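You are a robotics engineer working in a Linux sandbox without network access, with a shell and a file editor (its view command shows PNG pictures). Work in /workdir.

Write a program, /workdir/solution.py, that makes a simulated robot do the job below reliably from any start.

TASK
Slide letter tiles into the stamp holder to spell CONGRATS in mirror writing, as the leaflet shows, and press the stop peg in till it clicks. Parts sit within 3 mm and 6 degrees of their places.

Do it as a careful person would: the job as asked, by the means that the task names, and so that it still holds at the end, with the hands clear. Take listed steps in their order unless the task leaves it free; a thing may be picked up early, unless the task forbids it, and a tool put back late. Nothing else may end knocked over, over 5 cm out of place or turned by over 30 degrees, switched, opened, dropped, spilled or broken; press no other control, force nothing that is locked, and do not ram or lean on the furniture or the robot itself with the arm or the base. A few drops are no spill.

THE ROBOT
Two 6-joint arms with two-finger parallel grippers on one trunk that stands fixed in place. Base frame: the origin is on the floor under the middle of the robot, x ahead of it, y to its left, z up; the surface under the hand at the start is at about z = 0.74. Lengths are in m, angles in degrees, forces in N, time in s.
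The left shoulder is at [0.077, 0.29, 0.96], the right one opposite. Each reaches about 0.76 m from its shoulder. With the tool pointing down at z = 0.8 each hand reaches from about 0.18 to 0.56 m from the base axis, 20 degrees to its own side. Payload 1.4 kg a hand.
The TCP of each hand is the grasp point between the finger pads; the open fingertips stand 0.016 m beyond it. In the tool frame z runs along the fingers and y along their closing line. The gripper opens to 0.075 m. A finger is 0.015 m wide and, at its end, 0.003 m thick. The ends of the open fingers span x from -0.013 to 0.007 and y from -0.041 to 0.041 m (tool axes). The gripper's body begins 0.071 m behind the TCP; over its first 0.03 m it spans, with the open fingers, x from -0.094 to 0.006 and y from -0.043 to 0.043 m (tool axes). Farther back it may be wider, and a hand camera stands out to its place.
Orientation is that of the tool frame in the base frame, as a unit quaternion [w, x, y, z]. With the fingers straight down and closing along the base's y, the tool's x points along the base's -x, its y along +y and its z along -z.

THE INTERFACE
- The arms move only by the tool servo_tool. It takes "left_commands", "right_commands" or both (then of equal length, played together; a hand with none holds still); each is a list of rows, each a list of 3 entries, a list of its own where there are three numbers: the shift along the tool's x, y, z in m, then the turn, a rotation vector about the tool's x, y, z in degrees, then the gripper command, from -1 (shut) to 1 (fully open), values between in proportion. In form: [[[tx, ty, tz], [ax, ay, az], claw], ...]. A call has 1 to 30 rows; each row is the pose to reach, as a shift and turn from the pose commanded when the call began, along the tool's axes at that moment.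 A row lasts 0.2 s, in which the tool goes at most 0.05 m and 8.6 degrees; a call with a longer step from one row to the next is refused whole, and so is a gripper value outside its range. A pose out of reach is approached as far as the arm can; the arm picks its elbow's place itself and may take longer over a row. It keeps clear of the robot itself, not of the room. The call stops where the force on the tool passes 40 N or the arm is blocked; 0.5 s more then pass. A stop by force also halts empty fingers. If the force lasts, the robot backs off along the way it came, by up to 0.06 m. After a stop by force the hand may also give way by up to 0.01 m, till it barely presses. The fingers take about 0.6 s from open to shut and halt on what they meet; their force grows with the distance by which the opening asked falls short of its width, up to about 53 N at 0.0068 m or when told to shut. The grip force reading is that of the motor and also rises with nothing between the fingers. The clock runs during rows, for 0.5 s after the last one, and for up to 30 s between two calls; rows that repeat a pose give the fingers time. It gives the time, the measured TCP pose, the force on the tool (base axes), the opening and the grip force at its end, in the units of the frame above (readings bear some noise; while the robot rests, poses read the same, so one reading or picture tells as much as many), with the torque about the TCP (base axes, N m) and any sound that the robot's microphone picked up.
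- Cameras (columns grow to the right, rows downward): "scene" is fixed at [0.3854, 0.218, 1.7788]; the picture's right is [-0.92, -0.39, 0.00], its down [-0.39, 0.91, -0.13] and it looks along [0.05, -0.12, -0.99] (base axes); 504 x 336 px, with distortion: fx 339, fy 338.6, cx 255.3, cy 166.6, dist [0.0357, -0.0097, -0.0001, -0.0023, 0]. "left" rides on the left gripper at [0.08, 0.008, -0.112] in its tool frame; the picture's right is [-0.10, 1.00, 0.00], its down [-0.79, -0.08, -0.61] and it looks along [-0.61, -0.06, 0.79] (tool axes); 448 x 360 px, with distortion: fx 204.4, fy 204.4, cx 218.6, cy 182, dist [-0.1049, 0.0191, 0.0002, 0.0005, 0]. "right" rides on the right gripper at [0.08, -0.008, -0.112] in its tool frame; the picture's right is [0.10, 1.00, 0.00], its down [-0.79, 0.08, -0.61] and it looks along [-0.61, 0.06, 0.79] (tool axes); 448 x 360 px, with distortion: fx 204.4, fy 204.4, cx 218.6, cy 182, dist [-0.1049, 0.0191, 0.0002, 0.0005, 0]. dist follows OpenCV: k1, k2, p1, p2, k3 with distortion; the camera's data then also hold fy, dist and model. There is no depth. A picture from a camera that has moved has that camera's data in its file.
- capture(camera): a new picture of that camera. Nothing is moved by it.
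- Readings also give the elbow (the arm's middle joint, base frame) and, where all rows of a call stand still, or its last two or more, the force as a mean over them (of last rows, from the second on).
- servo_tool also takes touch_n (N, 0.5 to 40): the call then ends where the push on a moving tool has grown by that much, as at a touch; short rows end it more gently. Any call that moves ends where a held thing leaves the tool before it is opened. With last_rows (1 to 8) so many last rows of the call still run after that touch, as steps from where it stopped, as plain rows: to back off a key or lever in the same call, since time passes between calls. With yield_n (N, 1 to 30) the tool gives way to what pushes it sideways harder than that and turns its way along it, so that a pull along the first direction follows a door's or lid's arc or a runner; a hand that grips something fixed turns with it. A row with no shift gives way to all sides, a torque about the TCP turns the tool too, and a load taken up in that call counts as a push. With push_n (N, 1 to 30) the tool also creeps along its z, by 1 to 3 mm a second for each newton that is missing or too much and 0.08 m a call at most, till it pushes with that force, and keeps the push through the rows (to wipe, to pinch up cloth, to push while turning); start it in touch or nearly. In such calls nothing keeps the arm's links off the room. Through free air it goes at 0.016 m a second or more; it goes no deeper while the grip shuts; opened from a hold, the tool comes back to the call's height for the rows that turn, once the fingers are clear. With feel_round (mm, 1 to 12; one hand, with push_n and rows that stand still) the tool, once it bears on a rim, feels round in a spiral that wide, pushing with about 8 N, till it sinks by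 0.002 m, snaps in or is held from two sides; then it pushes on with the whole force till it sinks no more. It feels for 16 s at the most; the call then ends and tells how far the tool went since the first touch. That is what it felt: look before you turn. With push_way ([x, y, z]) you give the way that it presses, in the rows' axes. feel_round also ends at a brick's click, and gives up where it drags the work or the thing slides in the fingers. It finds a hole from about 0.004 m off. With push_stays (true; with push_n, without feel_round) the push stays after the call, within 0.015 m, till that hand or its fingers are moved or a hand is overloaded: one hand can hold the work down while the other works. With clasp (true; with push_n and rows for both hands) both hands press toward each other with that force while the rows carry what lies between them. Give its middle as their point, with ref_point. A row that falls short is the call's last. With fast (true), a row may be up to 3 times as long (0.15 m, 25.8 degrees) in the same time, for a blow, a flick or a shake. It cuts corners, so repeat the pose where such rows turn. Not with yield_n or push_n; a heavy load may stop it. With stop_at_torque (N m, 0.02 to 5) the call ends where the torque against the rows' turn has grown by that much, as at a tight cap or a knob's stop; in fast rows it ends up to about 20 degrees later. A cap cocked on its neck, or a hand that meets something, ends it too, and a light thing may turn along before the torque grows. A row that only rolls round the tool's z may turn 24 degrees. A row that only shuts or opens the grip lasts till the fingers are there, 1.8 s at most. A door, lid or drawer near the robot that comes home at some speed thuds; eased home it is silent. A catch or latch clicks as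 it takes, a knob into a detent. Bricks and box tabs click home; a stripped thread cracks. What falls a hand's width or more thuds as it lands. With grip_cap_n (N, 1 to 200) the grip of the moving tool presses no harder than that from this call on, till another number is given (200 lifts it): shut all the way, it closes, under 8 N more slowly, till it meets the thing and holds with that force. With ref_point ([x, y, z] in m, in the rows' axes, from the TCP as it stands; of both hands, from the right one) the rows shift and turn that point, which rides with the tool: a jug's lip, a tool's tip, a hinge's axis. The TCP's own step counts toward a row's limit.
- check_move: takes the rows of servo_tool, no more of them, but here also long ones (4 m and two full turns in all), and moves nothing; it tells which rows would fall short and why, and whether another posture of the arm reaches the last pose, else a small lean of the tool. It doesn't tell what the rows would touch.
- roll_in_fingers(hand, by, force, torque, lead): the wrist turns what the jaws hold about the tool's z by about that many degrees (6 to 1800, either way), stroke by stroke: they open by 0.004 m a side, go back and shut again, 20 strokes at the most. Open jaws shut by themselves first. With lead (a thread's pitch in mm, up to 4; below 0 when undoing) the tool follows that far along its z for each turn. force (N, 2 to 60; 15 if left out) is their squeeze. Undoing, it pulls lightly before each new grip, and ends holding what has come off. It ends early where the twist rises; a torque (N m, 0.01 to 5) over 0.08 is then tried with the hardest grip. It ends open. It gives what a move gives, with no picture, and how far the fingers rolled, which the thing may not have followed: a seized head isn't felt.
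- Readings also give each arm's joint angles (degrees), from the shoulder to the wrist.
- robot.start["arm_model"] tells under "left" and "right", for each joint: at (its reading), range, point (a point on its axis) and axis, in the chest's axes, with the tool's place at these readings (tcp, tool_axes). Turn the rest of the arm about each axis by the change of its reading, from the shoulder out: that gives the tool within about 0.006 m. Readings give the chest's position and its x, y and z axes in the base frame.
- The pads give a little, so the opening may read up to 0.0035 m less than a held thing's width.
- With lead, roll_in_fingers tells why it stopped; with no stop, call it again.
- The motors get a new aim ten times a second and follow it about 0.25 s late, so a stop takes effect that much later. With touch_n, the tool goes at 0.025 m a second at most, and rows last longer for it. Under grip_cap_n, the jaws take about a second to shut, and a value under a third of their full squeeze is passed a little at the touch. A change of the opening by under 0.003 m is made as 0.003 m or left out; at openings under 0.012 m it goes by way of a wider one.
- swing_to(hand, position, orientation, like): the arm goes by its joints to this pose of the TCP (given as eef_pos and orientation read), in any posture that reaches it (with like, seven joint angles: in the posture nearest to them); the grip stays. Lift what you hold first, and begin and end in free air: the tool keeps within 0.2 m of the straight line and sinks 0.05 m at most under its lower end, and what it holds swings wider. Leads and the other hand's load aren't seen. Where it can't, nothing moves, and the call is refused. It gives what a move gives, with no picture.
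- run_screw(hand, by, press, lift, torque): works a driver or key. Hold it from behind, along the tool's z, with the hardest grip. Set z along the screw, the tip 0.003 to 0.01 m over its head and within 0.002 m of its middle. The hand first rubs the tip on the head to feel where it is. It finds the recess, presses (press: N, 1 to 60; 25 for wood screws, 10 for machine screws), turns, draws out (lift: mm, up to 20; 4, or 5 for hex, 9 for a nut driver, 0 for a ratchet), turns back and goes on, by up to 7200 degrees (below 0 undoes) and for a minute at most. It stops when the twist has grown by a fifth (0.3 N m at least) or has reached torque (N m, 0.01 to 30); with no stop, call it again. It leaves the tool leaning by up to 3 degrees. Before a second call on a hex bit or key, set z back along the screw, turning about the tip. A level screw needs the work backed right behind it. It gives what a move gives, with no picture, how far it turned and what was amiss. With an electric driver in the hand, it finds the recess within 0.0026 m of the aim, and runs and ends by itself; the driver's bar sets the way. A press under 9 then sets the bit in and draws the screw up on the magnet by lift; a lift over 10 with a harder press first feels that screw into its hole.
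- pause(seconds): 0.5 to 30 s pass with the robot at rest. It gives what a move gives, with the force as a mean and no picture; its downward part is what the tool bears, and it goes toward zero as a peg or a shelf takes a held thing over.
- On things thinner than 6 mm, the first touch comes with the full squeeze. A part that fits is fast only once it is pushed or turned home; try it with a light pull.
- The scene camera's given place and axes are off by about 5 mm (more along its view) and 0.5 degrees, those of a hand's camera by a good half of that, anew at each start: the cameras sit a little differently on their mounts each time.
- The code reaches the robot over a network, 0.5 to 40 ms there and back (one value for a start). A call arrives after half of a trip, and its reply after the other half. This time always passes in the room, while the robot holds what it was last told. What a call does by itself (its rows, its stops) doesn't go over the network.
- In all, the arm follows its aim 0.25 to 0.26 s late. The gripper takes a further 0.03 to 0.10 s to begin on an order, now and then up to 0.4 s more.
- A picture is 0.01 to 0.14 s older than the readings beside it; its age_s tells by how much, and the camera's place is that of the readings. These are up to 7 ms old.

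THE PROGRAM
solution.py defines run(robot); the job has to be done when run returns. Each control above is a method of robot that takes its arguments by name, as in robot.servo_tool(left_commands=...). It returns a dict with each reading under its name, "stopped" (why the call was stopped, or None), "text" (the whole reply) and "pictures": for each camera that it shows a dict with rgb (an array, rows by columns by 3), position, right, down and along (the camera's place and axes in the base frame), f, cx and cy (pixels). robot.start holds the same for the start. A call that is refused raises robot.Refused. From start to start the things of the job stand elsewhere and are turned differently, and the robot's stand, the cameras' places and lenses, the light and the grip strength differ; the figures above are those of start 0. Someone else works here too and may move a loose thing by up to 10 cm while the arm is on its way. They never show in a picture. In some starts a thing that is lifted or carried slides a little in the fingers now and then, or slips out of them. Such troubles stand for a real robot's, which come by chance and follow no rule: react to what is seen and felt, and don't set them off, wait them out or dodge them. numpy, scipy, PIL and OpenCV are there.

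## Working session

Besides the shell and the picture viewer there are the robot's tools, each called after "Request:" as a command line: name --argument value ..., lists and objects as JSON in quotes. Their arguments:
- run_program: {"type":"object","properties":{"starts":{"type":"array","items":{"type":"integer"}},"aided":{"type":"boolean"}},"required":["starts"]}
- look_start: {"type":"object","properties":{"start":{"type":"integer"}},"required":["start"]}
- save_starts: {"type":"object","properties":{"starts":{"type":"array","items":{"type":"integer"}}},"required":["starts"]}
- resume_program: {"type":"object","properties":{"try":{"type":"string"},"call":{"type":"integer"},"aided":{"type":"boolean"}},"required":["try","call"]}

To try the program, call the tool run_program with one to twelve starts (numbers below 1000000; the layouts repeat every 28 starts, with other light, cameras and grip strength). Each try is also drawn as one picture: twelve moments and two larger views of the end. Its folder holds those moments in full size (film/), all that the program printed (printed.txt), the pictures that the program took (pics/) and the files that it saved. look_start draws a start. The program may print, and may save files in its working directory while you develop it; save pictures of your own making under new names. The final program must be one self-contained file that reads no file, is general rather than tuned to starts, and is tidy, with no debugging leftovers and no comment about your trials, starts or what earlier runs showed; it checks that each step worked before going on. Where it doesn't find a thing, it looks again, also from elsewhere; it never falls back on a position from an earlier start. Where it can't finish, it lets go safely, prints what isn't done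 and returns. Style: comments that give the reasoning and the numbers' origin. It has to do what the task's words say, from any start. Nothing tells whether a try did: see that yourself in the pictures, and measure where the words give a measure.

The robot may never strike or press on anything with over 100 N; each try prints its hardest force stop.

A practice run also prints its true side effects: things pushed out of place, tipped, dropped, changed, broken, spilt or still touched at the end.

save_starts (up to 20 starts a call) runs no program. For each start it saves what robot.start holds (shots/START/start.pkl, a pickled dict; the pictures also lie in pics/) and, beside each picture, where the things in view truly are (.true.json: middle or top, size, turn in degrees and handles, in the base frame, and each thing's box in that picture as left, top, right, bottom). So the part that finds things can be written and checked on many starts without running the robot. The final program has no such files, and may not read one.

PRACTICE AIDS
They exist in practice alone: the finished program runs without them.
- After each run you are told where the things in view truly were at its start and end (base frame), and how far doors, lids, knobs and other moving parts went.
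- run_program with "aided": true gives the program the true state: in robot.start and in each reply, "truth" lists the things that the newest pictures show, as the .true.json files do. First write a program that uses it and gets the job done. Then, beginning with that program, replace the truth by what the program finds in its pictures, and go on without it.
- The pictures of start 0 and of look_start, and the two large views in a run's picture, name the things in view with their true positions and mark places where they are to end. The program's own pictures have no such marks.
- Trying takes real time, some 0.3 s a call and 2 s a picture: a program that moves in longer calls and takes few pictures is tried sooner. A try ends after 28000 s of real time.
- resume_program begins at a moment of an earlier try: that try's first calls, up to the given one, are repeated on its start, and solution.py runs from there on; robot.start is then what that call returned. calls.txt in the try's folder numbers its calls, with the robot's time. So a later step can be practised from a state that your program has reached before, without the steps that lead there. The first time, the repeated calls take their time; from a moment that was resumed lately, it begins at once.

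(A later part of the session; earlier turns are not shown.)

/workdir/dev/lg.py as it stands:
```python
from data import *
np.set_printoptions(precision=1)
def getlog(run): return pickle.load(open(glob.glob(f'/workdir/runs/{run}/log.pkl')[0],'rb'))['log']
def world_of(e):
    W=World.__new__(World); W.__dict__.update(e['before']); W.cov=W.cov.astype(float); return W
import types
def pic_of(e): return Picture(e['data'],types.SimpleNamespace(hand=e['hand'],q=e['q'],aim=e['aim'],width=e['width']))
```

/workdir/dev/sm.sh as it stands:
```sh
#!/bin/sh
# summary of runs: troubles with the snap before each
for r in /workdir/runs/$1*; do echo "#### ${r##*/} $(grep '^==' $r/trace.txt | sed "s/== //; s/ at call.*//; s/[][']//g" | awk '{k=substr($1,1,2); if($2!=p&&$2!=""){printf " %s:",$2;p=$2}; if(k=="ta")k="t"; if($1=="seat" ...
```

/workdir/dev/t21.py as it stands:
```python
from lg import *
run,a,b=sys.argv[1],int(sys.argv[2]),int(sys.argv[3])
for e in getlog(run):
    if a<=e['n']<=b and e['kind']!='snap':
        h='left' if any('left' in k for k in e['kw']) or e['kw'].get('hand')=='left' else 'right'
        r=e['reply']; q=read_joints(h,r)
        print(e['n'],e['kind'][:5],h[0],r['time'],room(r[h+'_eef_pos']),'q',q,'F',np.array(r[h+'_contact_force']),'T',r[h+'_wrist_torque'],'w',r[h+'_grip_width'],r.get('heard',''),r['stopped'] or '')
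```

Request:
run_program --starts '[119,65,68,106,147,76]'

```text
start 119: the program ran to its end; ended at 1257 s after 704 calls; force stops 0; side effects: none; picture: runs/038_start119/film.png
truly, at the start (base frame, m): stamp holder middle [0.627, 0.096, 0.751], turned -31.0 degrees; letter s tile middle [0.464, -0.039, 0.752], turned -97.0 degrees; letter t tile middle [0.271, -0.117, 0.752], turned -110.0 degrees; letter a tile middle [0.533, -0.014, 0.752], turned -72.0 degrees; letter r tile middle [0.227, -0.025, 0.752], turned 124.0 degrees; letter g tile middle [0.395, 0.113, 0.752], turned -82.0 degrees; letter n tile middle [0.382, -0.114, 0.752], turned -140.0 degrees; letter o tile middle [0.39, -0.213, 0.752], turned 130.0 degrees; letter c tile middle [0.283, -0.054, 0.752], turned -84.0 degrees; teal stop peg middle [0.278, -0.275, 0.761], turned 145.0 degrees; letter y tile middle [0.332, -0.24, 0.752], turned -119.0 degrees; peg block middle [0.278, -0.275, 0.747], turned -125.0 degrees; letter e tile middle [0.516, 0.042, 0.752], turned -144.0 degrees; stamp leaflet middle [0.678, -0.24, 0.873], turned -143.0 degrees
truly, at the end (base frame, m): stamp holder middle [0.622, 0.093, 0.751], turned -31.0 degrees; letter s tile middle [0.546, 0.138, 0.766], turned -31.0 degrees; letter t tile middle [0.565, 0.127, 0.766], turned -31.0 degrees; letter a tile middle [0.584, 0.116, 0.766], turned -31.0 degrees; letter r tile middle [0.603, 0.105, 0.766], turned -31.0 degrees; letter g tile middle [0.622, 0.094, 0.766], turned -31.0 degrees; letter n tile middle [0.64, 0.082, 0.766], turned -31.0 degrees; letter o tile middle [0.659, 0.071, 0.766], turned 149.0 degrees; letter c tile middle [0.678, 0.06, 0.766], turned -31.0 degrees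; teal stop peg middle [0.696, 0.048, 0.761], turned -155.0 degrees; peg block middle [0.277, -0.274, 0.747], turned -126.0 degrees; letter y tile middle [0.332, -0.24, 0.752], turned -119.0 degrees
truly, parts that move: pink box inner wall turns from 90 (shut) to 0 (open) degrees: -0 at the start, -0 to -0 on the way, -0 at the end

start 65: the program ran to its end; ended at 1027 s after 611 calls; force stops 0; side effects: none; picture: runs/038_start65/film.png
truly, at the start (base frame, m): stamp holder middle [0.438, -0.023, 0.751], turned -139.0 degrees; letter s tile middle [0.585, -0.002, 0.752], turned -122.0 degrees; letter t tile middle [0.308, -0.009, 0.752], turned 112.0 degrees; letter a tile middle [0.62, -0.05, 0.752], turned -20.0 degrees; letter r tile middle [0.388, 0.077, 0.752], turned 64.0 degrees; letter g tile middle [0.463, 0.158, 0.752], turned -164.0 degrees; letter n tile middle [0.658, 0.034, 0.752], turned 167.0 degrees; letter o tile middle [0.349, 0.042, 0.752], turned -176.0 degrees; letter c tile middle [0.547, -0.129, 0.752], turned -139.0 degrees; teal stop peg middle [0.258, -0.185, 0.761], turned 116.0 degrees; letter y tile middle [0.368, -0.205, 0.752], turned -119.0 degrees; peg block middle [0.258, -0.185, 0.747], turned -154.0 degrees; red velvet bar middle [0.152, -0.4, 0.753], turned -126.0 degrees; stamp leaflet middle [0.674, -0.252, 0.873], turned -136.0 degrees; letter e tile middle [0.552, 0.078, 0.752], turned -144.0 degrees
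truly, at the end (base frame, m): stamp holder middle [0.438, -0.023, 0.751], turned -139.0 degrees; letter s tile middle [0.506, 0.036, 0.766], turned -139.0 degrees; letter t tile middle [0.489, 0.022, 0.766], turned -139.0 degrees; letter a tile middle [0.473, 0.008, 0.766], turned -139.0 degrees; letter r tile middle [0.456, -0.007, 0.766], turned -139.0 degrees; letter g tile middle [0.44, -0.021, 0.766], turned -139.0 degrees; letter n tile middle [0.424, -0.035, 0.766], turned 41.0 degrees; letter o tile middle [0.407, -0.05, 0.766], turned 41.0 degrees; letter c tile middle [0.391, -0.064, 0.766], turned -139.0 degrees; teal stop peg middle [0.372, -0.08, 0.761], turned 97.0 degrees; letter y tile middle [0.368, -0.205, 0.752], turned -119.0 degrees; red velvet bar middle [0.152, -0.4, 0.753], turned -126.0 degrees; peg block middle [0.258, -0.185, 0.747], turned -154.0 degrees; blondie middle [0.085, -0.46, 0.753], turned -143.0 degrees
T stopped short of its place

start 68: the program ran to its end; ended at 914 s after 559 calls; force stops 0; side effects: none; picture: runs/038_start68/film.png
truly, at the start (base frame, m): stamp holder middle [0.328, 0.013, 0.751], turned -148.0 degrees; letter s tile middle [0.572, -0.009, 0.752], turned -150.0 degrees; letter t tile middle [0.37, -0.079, 0.752], turned 179.0 degrees; letter a tile middle [0.206, -0.076, 0.752], turned 8.0 degrees; letter r tile middle [0.469, -0.235, 0.752], turned 68.0 degrees; letter g tile middle [0.49, -0.084, 0.752], turned 104.0 degrees; letter n tile middle [0.44, -0.141, 0.752], turned -129.0 degrees; letter o tile middle [0.524, -0.202, 0.752], turned 51.0 degrees; letter c tile middle [0.447, 0.176, 0.752], turned 38.0 degrees; teal stop peg middle [0.188, -0.203, 0.761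], turned 169.0 degrees; letter y tile middle [0.332, -0.24, 0.752], turned -119.0 degrees; peg block middle [0.188, -0.203, 0.747], turned -101.0 degrees; letter e tile middle [0.516, 0.042, 0.752], turned -144.0 degrees; stamp leaflet middle [0.637, -0.297, 0.873], turned -132.0 degrees; blondie middle [0.049, -0.495, 0.753], turned -143.0 degrees
truly, at the end (base frame, m): stamp holder middle [0.328, 0.013, 0.751], turned -148.0 degrees; letter s tile middle [0.404, 0.061, 0.766], turned 32.0 degrees; letter t tile middle [0.385, 0.05, 0.766], turned -148.0 degrees; letter a tile middle [0.367, 0.038, 0.766], turned -148.0 degrees; letter r tile middle [0.348, 0.026, 0.766], turned -148.0 degrees; letter g tile middle [0.33, 0.015, 0.766], turned -148.0 degrees; letter n tile middle [0.312, 0.003, 0.766], turned -148.0 degrees; letter o tile middle [0.293, -0.009, 0.766], turned -148.0 degrees; letter c tile middle [0.275, -0.02, 0.766], turned -148.0 degrees; teal stop peg middle [0.254, -0.034, 0.761], turned -159.0 degrees; letter y tile middle [0.332, -0.24, 0.752], turned -119.0 degrees; peg block middle [0.189, -0.203, 0.747], turned -101.0 degrees; red velvet bar middle [0.117, -0.435, 0.753], turned -126.0 degrees
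truly, parts that move: pink box inner wall turns from 90 (shut) to 0 (open) degrees: -0 at the start, -0 to -0 on the way, -0 at the end
the left hand fell short

start 106: the program ran to its end; ended at 1234 s after 744 calls; force stops 0; side effects: none; picture: runs/038_start106/film.png
truly, at the start (base frame, m): stamp holder middle [0.516, 0.223, 0.751], turned 46.0 degrees; letter s tile middle [0.603, -0.083, 0.752], turned -122.0 degrees; letter t tile middle [0.415, 0.084, 0.752], turned 143.0 degrees; letter a tile middle [0.251, -0.296, 0.752], turned 177.0 degrees; letter r tile middle [0.447, -0.2, 0.752], turned 76.0 degrees; letter g tile middle [0.411, -0.041, 0.752], turned 161.0 degrees; letter n tile middle [0.547, 0.01, 0.752], turned -126.0 degrees; letter o tile middle [0.445, 0.025, 0.752], turned 74.0 degrees; letter c tile middle [0.29, -0.092, 0.752], turned -86.0 degrees; teal stop peg middle [0.247, -0.175, 0.761], turned 148.0 degrees; peg block middle [0.247, -0.175, 0.747], turned -122.0 degrees; letter y tile middle [0.368, -0.205, 0.752], turned -119.0 degrees; letter e tile middle [0.552, 0.078, 0.752], turned -144.0 degrees; red velvet bar middle [0.152, -0.4, 0.753], turned -126.0 degrees; stamp leaflet middle [0.681, -0.208, 0.873], turned -137.0 degrees
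truly, at the end (base frame, m): stamp holder middle [0.515, 0.219, 0.751], turned 45.0 degrees; letter s tile middle [0.452, 0.156, 0.766], turned -135.0 degrees; letter t tile middle [0.467, 0.172, 0.766], turned 44.0 degrees; letter a tile middle [0.483, 0.187, 0.766], turned 44.0 degrees; letter r tile middle [0.499, 0.202, 0.766], turned 44.0 degrees; letter g tile middle [0.514, 0.217, 0.766], turned 45.0 degrees; letter n tile middle [0.53, 0.233, 0.766], turned 45.0 degrees; letter o tile middle [0.545, 0.248, 0.766], turned -135.0 degrees; letter c tile middle [0.561, 0.264, 0.766], turned 45.0 degrees; teal stop peg middle [0.577, 0.28, 0.761], turned -137.0 degrees; red velvet bar middle [0.152, -0.4, 0.753], turned -126.0 degrees; letter y tile middle [0.368, -0.205, 0.752], turned -119.0 degrees; peg block middle [0.247, -0.175, 0.747], turned -122.0 degrees
truly, parts that move: pink box inner wall turns from 90 (shut) to 0 (open) degrees: -0 at the start, -0 to -0 on the way, -0 at the end; pink box wall top turns from 90 (shut) to 0 (open) degrees: -0 at the start, -0 to -0 on the way, -0 at the end; pink box front wall turns from 90 (shut) to 0 (open) degrees: -0 at the start, -0 to -0 on the way, -0 at the end; pink box left front ear turns from 90 (shut) to 0 (open) degrees: -0 at the start, -0 to -0 on the way, -0 at the end

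start 147: the program ran to its end; ended at 1276 s after 718 calls; force stops 0; side effects: none; picture: runs/038_start147/film.png
truly, at the start (base frame, m): stamp holder middle [0.627, 0.096, 0.751], turned -31.0 degrees; letter s tile middle [0.464, -0.039, 0.752], turned -97.0 degrees; letter t tile middle [0.271, -0.117, 0.752], turned -110.0 degrees; letter a tile middle [0.533, -0.014, 0.752], turned -72.0 degrees; letter r tile middle [0.227, -0.025, 0.752], turned 124.0 degrees; letter g tile middle [0.395, 0.113, 0.752], turned -82.0 degrees; letter n tile middle [0.382, -0.114, 0.752], turned -140.0 degrees; letter o tile middle [0.39, -0.213, 0.752], turned 130.0 degrees; letter c tile middle [0.283, -0.054, 0.752], turned -84.0 degrees; teal stop peg middle [0.278, -0.275, 0.761], turned 145.0 degrees; letter y tile middle [0.332, -0.24, 0.752], turned -119.0 degrees; peg block middle [0.278, -0.275, 0.747], turned -125.0 degrees; letter e tile middle [0.516, 0.042, 0.752], turned -144.0 degrees; stamp leaflet middle [0.678, -0.24, 0.873], turned -143.0 degrees
truly, at the end (base frame, m): stamp holder middle [0.623, 0.092, 0.751], turned -32.0 degrees; letter s tile middle [0.547, 0.138, 0.766], turned -32.0 degrees; letter t tile middle [0.566, 0.127, 0.766], turned -32.0 degrees; letter a tile middle [0.585, 0.115, 0.766], turned -32.0 degrees; letter r tile middle [0.603, 0.104, 0.766], turned -32.0 degrees; letter g tile middle [0.622, 0.093, 0.766], turned -32.0 degrees; letter n tile middle [0.641, 0.082, 0.766], turned -32.0 degrees; letter o tile middle [0.659, 0.07, 0.766], turned 148.0 degrees; letter c tile middle [0.678, 0.059, 0.766], turned -32.0 degrees; teal stop peg middle [0.696, 0.047, 0.761], turned -156.0 degrees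; peg block middle [0.278, -0.274, 0.747], turned -125.0 degrees; letter y tile middle [0.332, -0.24, 0.752], turned -119.0 degrees

start 76: the program ran to its end; ended at 1121 s after 640 calls; force stops 0; side effects: none; picture: runs/038_start76/film.png
truly, at the start (base frame, m): stamp holder middle [0.534, 0.095, 0.751], turned -145.0 degrees; letter s tile middle [0.7, 0.048, 0.752], turned -137.0 degrees; letter t tile middle [0.47, 0.16, 0.752], turned 86.0 degrees; letter a tile middle [0.4, 0.125, 0.752], turned -7.0 degrees; letter r tile middle [0.562, -0.084, 0.752], turned -65.0 degrees; letter g tile middle [0.611, 0.242, 0.752], turned -21.0 degrees; letter n tile middle [0.4, -0.102, 0.752], turned 10.0 degrees; letter o tile middle [0.547, 0.28, 0.752], turned 150.0 degrees; letter c tile middle [0.443, -0.033, 0.752], turned -89.0 degrees; teal stop peg middle [0.296, -0.026, 0.761], turned 163.0 degrees; blondie middle [0.191, -0.354, 0.753], turned -143.0 degrees; red velvet bar middle [0.258, -0.293, 0.753], turned -126.0 degrees; pink box left front ear middle [0.121, -0.511, 0.741], turned to -0.0 degrees (shut 90.0, open 0.0); pink box inner wall middle [0.086, -0.395, 0.741], turned to -0.0 degrees (shut 90.0, open 0.0); lemon bar middle [0.194, -0.23, 0.753], turned -139.0 degrees
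truly, at the end (base frame, m): stamp holder middle [0.534, 0.095, 0.751], turned -145.0 degrees; letter s tile middle [0.607, 0.147, 0.766], turned -145.0 degrees; letter t tile middle [0.59, 0.134, 0.766], turned -145.0 degrees; letter a tile middle [0.572, 0.122, 0.766], turned -145.0 degrees; letter r tile middle [0.554, 0.109, 0.766], turned -145.0 degrees; letter g tile middle [0.536, 0.097, 0.766], turned -145.0 degrees; letter n tile middle [0.518, 0.084, 0.766], turned 35.0 degrees; letter o tile middle [0.501, 0.072, 0.766], turned 35.0 degrees; letter c tile middle [0.482, 0.059, 0.766], turned -145.0 degrees; teal stop peg middle [0.463, 0.045, 0.761], turned -71.0 degrees; red velvet bar middle [0.258, -0.293, 0.753], turned -126.0 degrees; blondie middle [0.191, -0.354, 0.753], turned -143.0 degrees; lemon bar middle [0.194, -0.23, 0.753], turned -139.0 degrees
truly, parts that move: pink box left front ear turns from 90 (shut) to 0 (open) degrees: -0 at the start, -0 to -0 on the way, -0 at the end; pink box inner wall turns from 90 (shut) to 0 (open) degrees: -0 at the start, -0 to -0 on the way, -0 at the end
```

```bash
cd /workdir && sh dev/sm.sh 038
```

```text
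#### 038_start106 su,H, S:se,t,s,st,t,s,p, T:t,s,p, A:t,s,st,t,s,p, R:t,s,st,t,s,p, G:t,s,p, N:t,s,st,t,s,p, O:t,s,p, C:t,s,p, peg:t,s,pr,H,
  call 710 servo_tool ['heard: snap']
end {}
cpu 79 calls 744
#### 038_start119 su,H, S:t,s,p, T:t,s,p, A:t,s,p, R:t,s,st,t,s,p, G:t,s,p, N:t,s,p, O:t,s,p, C:t,s,p, peg:t,s,pr,H,
  call 660 servo_tool ['heard: snap']
end {}
cpu 66 calls 704
#### 038_start147 su,H, S:t,s,p, T:t,s,p, A:t,s,p, R:t,s,st,t,s,p, G:t,s,p, N:t,s,p, O:t,s,p, C:t,s,p, peg:t,s,pr,H,
  call 685 servo_tool ['heard: snap']
end {}
cpu 67 calls 718
#### 038_start65 su, S:t,s,p, T:t,s,p,re,p, A:t,s,p, R:t,s,p, G:t,s,p, N:t,s,p, O:t,s,p, C:t,s,p, peg:t,s,pr,
 173 slide r T w53.9 share 1.00 h 0.97 est [21. 0.5 14. 0. 0. -0.6]  << T stopped short
  call 603 servo_tool ['heard: snap']
end {}
cpu 50 calls 611
#### 038_start68 su, S:t,s,p,re,p, T:t,s,p, A:t,s,st,t,s,p, R:t,s,p, G:t,s,p, N:t,s,p, O:t,s,p, C:t,s,p, peg:t,s,pr,
  call 106 servo_tool ["left hand out of reach, approached as far as the arm can: row 3 (row 3: the arm would meet the robot's body; short by 0.004 m 
  call 108 servo_tool ["left hand out of reach, approached as far as the arm can: row 3 (row 3: the arm would meet the robot's body; short by 0.003 m 
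  call 110 servo_tool ["left hand out of reach, approached as far as the arm can: row 1 (row 1: the arm would meet the robot's body; short by 0.004 m 
 104 slide l S w54.1 share 0.98 h 0.82 est [ 105.1 1.6 14. -0. -0. -179.6]  << the left hand fell short
  call 551 servo_tool ['heard: snap']
end {}
cpu 46 calls 559
#### 038_start76 su, S:se,t,dr,t,s,p, T:t,t,s,p, A:t,s,p, R:t,s,p, G:t,s,st,t,s,p, N:t,s,p, O:t,s,p, C:t,s,p, peg:t,s,pr,
  call 631 servo_tool ['heard: snap']
end {}
cpu 55 calls 640
```

```bash
cd /workdir/dev && grep -n -A8 "slide \['T'\]" ../runs/038_start65/trace.txt | cut -c1-170 | sed 's/  */ /g' | head -12; python t21.py 038_start65 156 173 | cut -c1-150; grep -n -A12 "slide \['S'\]" ../runs/038_start68/trace.txt | cut -c1-420 | sed 's/  */ /g' | head -16;  python t21.py 038_start68 104 112 | cut -c1-150
```

```text
29:== slide ['T'] at call 152
30- 155 slide r T w53.8 share 0.78 h 0.98 est [104.4 0.6 14. 0. 0. -0.8] F [0.1 1. 0. ] strain [-0.2 -0.2 0.2 -1.1 -0.1 0.7]
31- 171 slide r T w53.9 share 0.00 h 0.95 est [-68.1 0. 14. 0. 0. 0. ] F [ 0.7 0. -0.1] strain [ 0.2 -0. 0. -0. 0.2 -0.6]
32- 173 slide r T w53.9 share 1.00 h 0.97 est [21. 0.5 14. 0. 0. -0.6] F [-0.8 -0.4 -0.7] strain [ 0.2 -0.1 0.1 -0. 0.2 -0.6]
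33-!! trouble T stopped short of its place
34-== recover [] at call 173
35- 178 recover r w53.9 F [-0.3 0.3 0. ] strain [-0.1 -0. 0. 0. -0.1 0. ]
36:== slide ['T'] at call 178
37- 181 slide r T w53.9 share 0.88 h 0.93 est [21. 0.5 14. 0. 0. -0.8] F [0.1 1.3 0.1] strain [-0.1 -0.7 0.5 -1. 0.2 0.5]
38- 194 slide r T w53.9 share 0.90 h 1.00 est [-68.2 0.2 14. 0. 0. 0.1] F [-2.6 -3.7 -0.4] strain [ 0.4 0.5 -0.7 0.7 0.5 -0.5]
39- 196 slide r T w53.9 share 0.90 h 1.00 est [-68.2 0.1 14. 0. 0. 0.2] F [-1.5 -2.3 -0.6] strain [ 0.4 0.5 -0.7 0.7 0.5 -0.5]
40-== take ['A'] at call 196
156 servo r 260.1 [ 335.7 -114.8   67. ] q [ 33.2  13.1 135.1   4.4  -3.   -5.9] F [-0.1  0.6 -0.4] T [-0.02, 0.01, -0.01] w 0.0  
157 servo r 262.0 [ 336.8 -113.6   53.9] q [ 33.   15.7 136.1   0.4  -3.3  -5.1] F [-0.3 -0.9  2.7] T [-0.07, 0.02, 0.01] w 0.0  
158 servo r 263.9 [ 336.1 -113.9   38.5] q [ 33.2  18.5 137.3  -3.7  -2.9  -5.1] F [ 0.7 -0.6  1.7] T [-0.01, 0.04, 0.07] w 0.0  
159 servo r 266.0 [361.7 -93.1  43.7] q [ 33.7  22.2 130.4  -2.   -2.7  -4.3] F [-3.  -2.6  4.1] T [0.06, -0.07, 0.07] w 0.0  
160 servo r 268.1 [387.5 -71.   47. ] q [ 34.4  26.7 122.4   0.6  -2.2  -3.6] F [-3.3 -2.6  3.9] T [0.0, -0.06, 0.04] w 0.0  
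161 servo r 270.3 [414.9 -47.7  48.8] q [ 34.9  32.2 112.6   4.6  -2.1  -3. ] F [-3.5 -4.9  5.1] T [0.03, -0.05, 0.05] w 0.0  
162 servo r 272.6 [436.  -29.1  40. ] q [ 35.4  38.8 102.7   9.4  -1.7  -2.7] F [-3.9 -2.3  1.7] T [0.05, -0.04, 0.0] w 0.0  
163 servo r 274.7 [454.7 -10.4  39.5] q [35.9 43.7 93.6 13.9 -1.7 -2.4] F [-3.  -2.7  2. ] T [0.04, -0.04, 0.02] w 0.0  
164 servo r 277.0 [474.2   5.8  39.6] q [36.1 48.6 84.4 18.4 -1.6 -2.3] F [-3.9 -2.7  2. ] T [0.04, -0.03, 0.05] w 0.0  
165 servo r 279.1 [487.5  17.5  40.1] q [36.3 52.3 77.2 21.9 -1.5 -2.1] F [-5.6 -4.3  1.6] T [0.04, -0.04, 0.04] w 0.0  
166 servo r 280.7 [488.3  18.3  40.7] q [36.3 52.4 76.9 22.  -1.5 -2.2] F [-4.4 -4.   0.7] T [0.0, 0.01, 0.04] w 0.0  
167 servo r 282.4 [483.5  14.6  36.5] q [36.3 51.9 78.7 21.2 -1.6 -2.1] F [ 4.9  4.  -1.2] T [-0.06, 0.02, 0.02] w 0.0  
168 servo r 284.5 [483.9  12.8  69.4] q [36.1 48.7 76.4 27.1 -1.7 -2.2] F [-0.3  0.2 -2.8] T [0.04, -0.07, 0.0] w 0.0  
169 servo r 289.9 [457.7  44.1  94.9] q [ 47.   54.3  60.   52.4   5.  -71. ] F [-0.4  0.2 -0.1] T [0.05, 0.01, -0.04] w 0.0539  
170 pause r 290.9 [457.6  44.1  94.9] q [ 47.   54.3  60.   52.4   5.  -71. ] F [ 0.7  0.  -0.1] T [0.04, 0.0, -0.03] w 0.0539  
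172 pause r 292.5 [457.6  44.2  94.9] q [ 47.   54.3  60.   52.4   5.  -71. ] F [-0.8 -0.4 -0.7] T [0.0, -0.02, -0.06] w 0.0539  
15:== slide ['S'] at call 101
16- 104 slide l S w54.1 share 0.98 h 0.82 est [ 105.1 1.6 14. -0. -0. -179.6] F [-0.5 0.5 2.1] strain [-0.1 1.3 0.8 -0.6 -0.8 -0.2]
17- call 106 servo_tool ["left hand out of reach, approached as far as the arm can: row 3 (row 3: the arm would meet the robot's body; short by 0.004 m and 0.0 degrees)"]
18- call 108 servo_tool ["left hand out of reach, approached as far as the arm can: row 3 (row 3: the arm would meet the robot's body; short by 0.003 m and 0.0 degrees)"]
19- call 110 servo_tool ["left hand out of reach, approached as far as the arm can: row 1 (row 1: the arm would meet the robot's body; short by 0.004 m and 0.0 degrees)"]
20-!! trouble the left hand fell short
21-== recover [] at call 111
22- 116 recover l w0.0 F [ 1. -0.2 0.1] strain [ 0.1 -0.1 -0. -0. 0. 0. ]
23:== slide ['S'] at call 116
24- 123 slide r S w54.5 share 0.97 h 0.85 est [ 105.2 1.7 14. -0. -0. -179.2] F [ 0.4 -0.2 -0.8] strain [ 0.3 -0.5 0.2 -0. -0.1 0.4]
25- 141 slide r S w54.5 share 1.00 h 0.94 est [-89.8 0.2 14. 0. 0. -0.4] F [-1.1 -0.4 0.3] strain [-0.2 -0.3 0. -0.3 -0.6 0.8]
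26- 143 slide r S w54.5 share 0.97 h 0.94 est [-89.9 0.2 14. 0. 0. -0.6] F [ 0. 0.1 -1.4] strain [-0.2 -0.3 0.1 -0.3 -0.6 0.8]
27-== take ['T'] at call 143
28- 146 approach r T w54.5 share 0.93 h 0.90 est [ 13.8 100.2 0. 0. 0. -33.5] F [0.6 0.1 0.1] strain [ 0.1 -0.6 0.3 -0.2 0.3 -0.6]
29- 149 approach r T w54.5 share 0.96 h 0.84 est [ 13.9 100.2 0. 0. 0. -33.5] F [-0.8 -0.2 1.2] strain [ 0. 1.2 0.7 -0.9 0.4 -0.8]
30- 153 take r T w20.9 share 0.94 h 0.93 inhand [-1.6 0.2 23.4] F [-0.2 -0.5 -1.1] strain [-0.1 -1.9 -1.1 0.9 -0.2 -0.1]
105 servo l 183.9 [215.  -55.3  70.9] q [-65.6  47.5  77.   69.3  16.6  84.8] F [-0.2 -1.8  1.6] T [0.0, 0.04, -0.02] w 0.0  
106 servo l 185.1 [215.5 -56.4  68.1] q [-65.7  47.5  77.6  68.3  16.4  84.7] F [ 0.3 -0.4  1.5] T [0.0, 0.07, -0.02] w 0.0  
107 swing l 185.8 [215.8 -56.4  68.5] q [-65.6  47.5  77.6  68.3  16.5  84.8] F [ 0.3 -0.1 -0.3] T [0.01, 0.04, 0.02] w 0.0  
108 servo l 186.9 [216.8 -55.7  63. ] q [-65.7  48.2  77.6  67.8  15.8  84.8] F [-0.9  1.6  0.5] T [0.0, 0.06, 0.02] w 0.0  
109 swing l 187.7 [217.2 -55.7  63.3] q [-65.6  48.2  77.6  67.8  15.9  84.8] F [ 0.   0.7 -0.5] T [0.03, 0.01, -0.04] w 0.0  
110 servo l 188.4 [217.  -56.1  62.7] q [-65.7  48.2  77.6  67.7  15.9  84.8] F [ 0.4 -0.6  2. ] T [0.05, 0.06, -0.01] w 0.0  
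111 swing l 189.1 [217.6 -56.   62.6] q [-65.6  48.2  77.6  67.6  15.9  84.8] F [-0.5 -0.7  0.7] T [-0.02, -0.01, 0.01] w 0.0  
112 pause r 190.1 [ 301.2 -342.5  386.3] q [-10.  -15.1  84.9  79.6   0.    0.3] F [ 0.2  0.1 -0.2] T [0.01, -0.05, -0.03] w 0.0  
```

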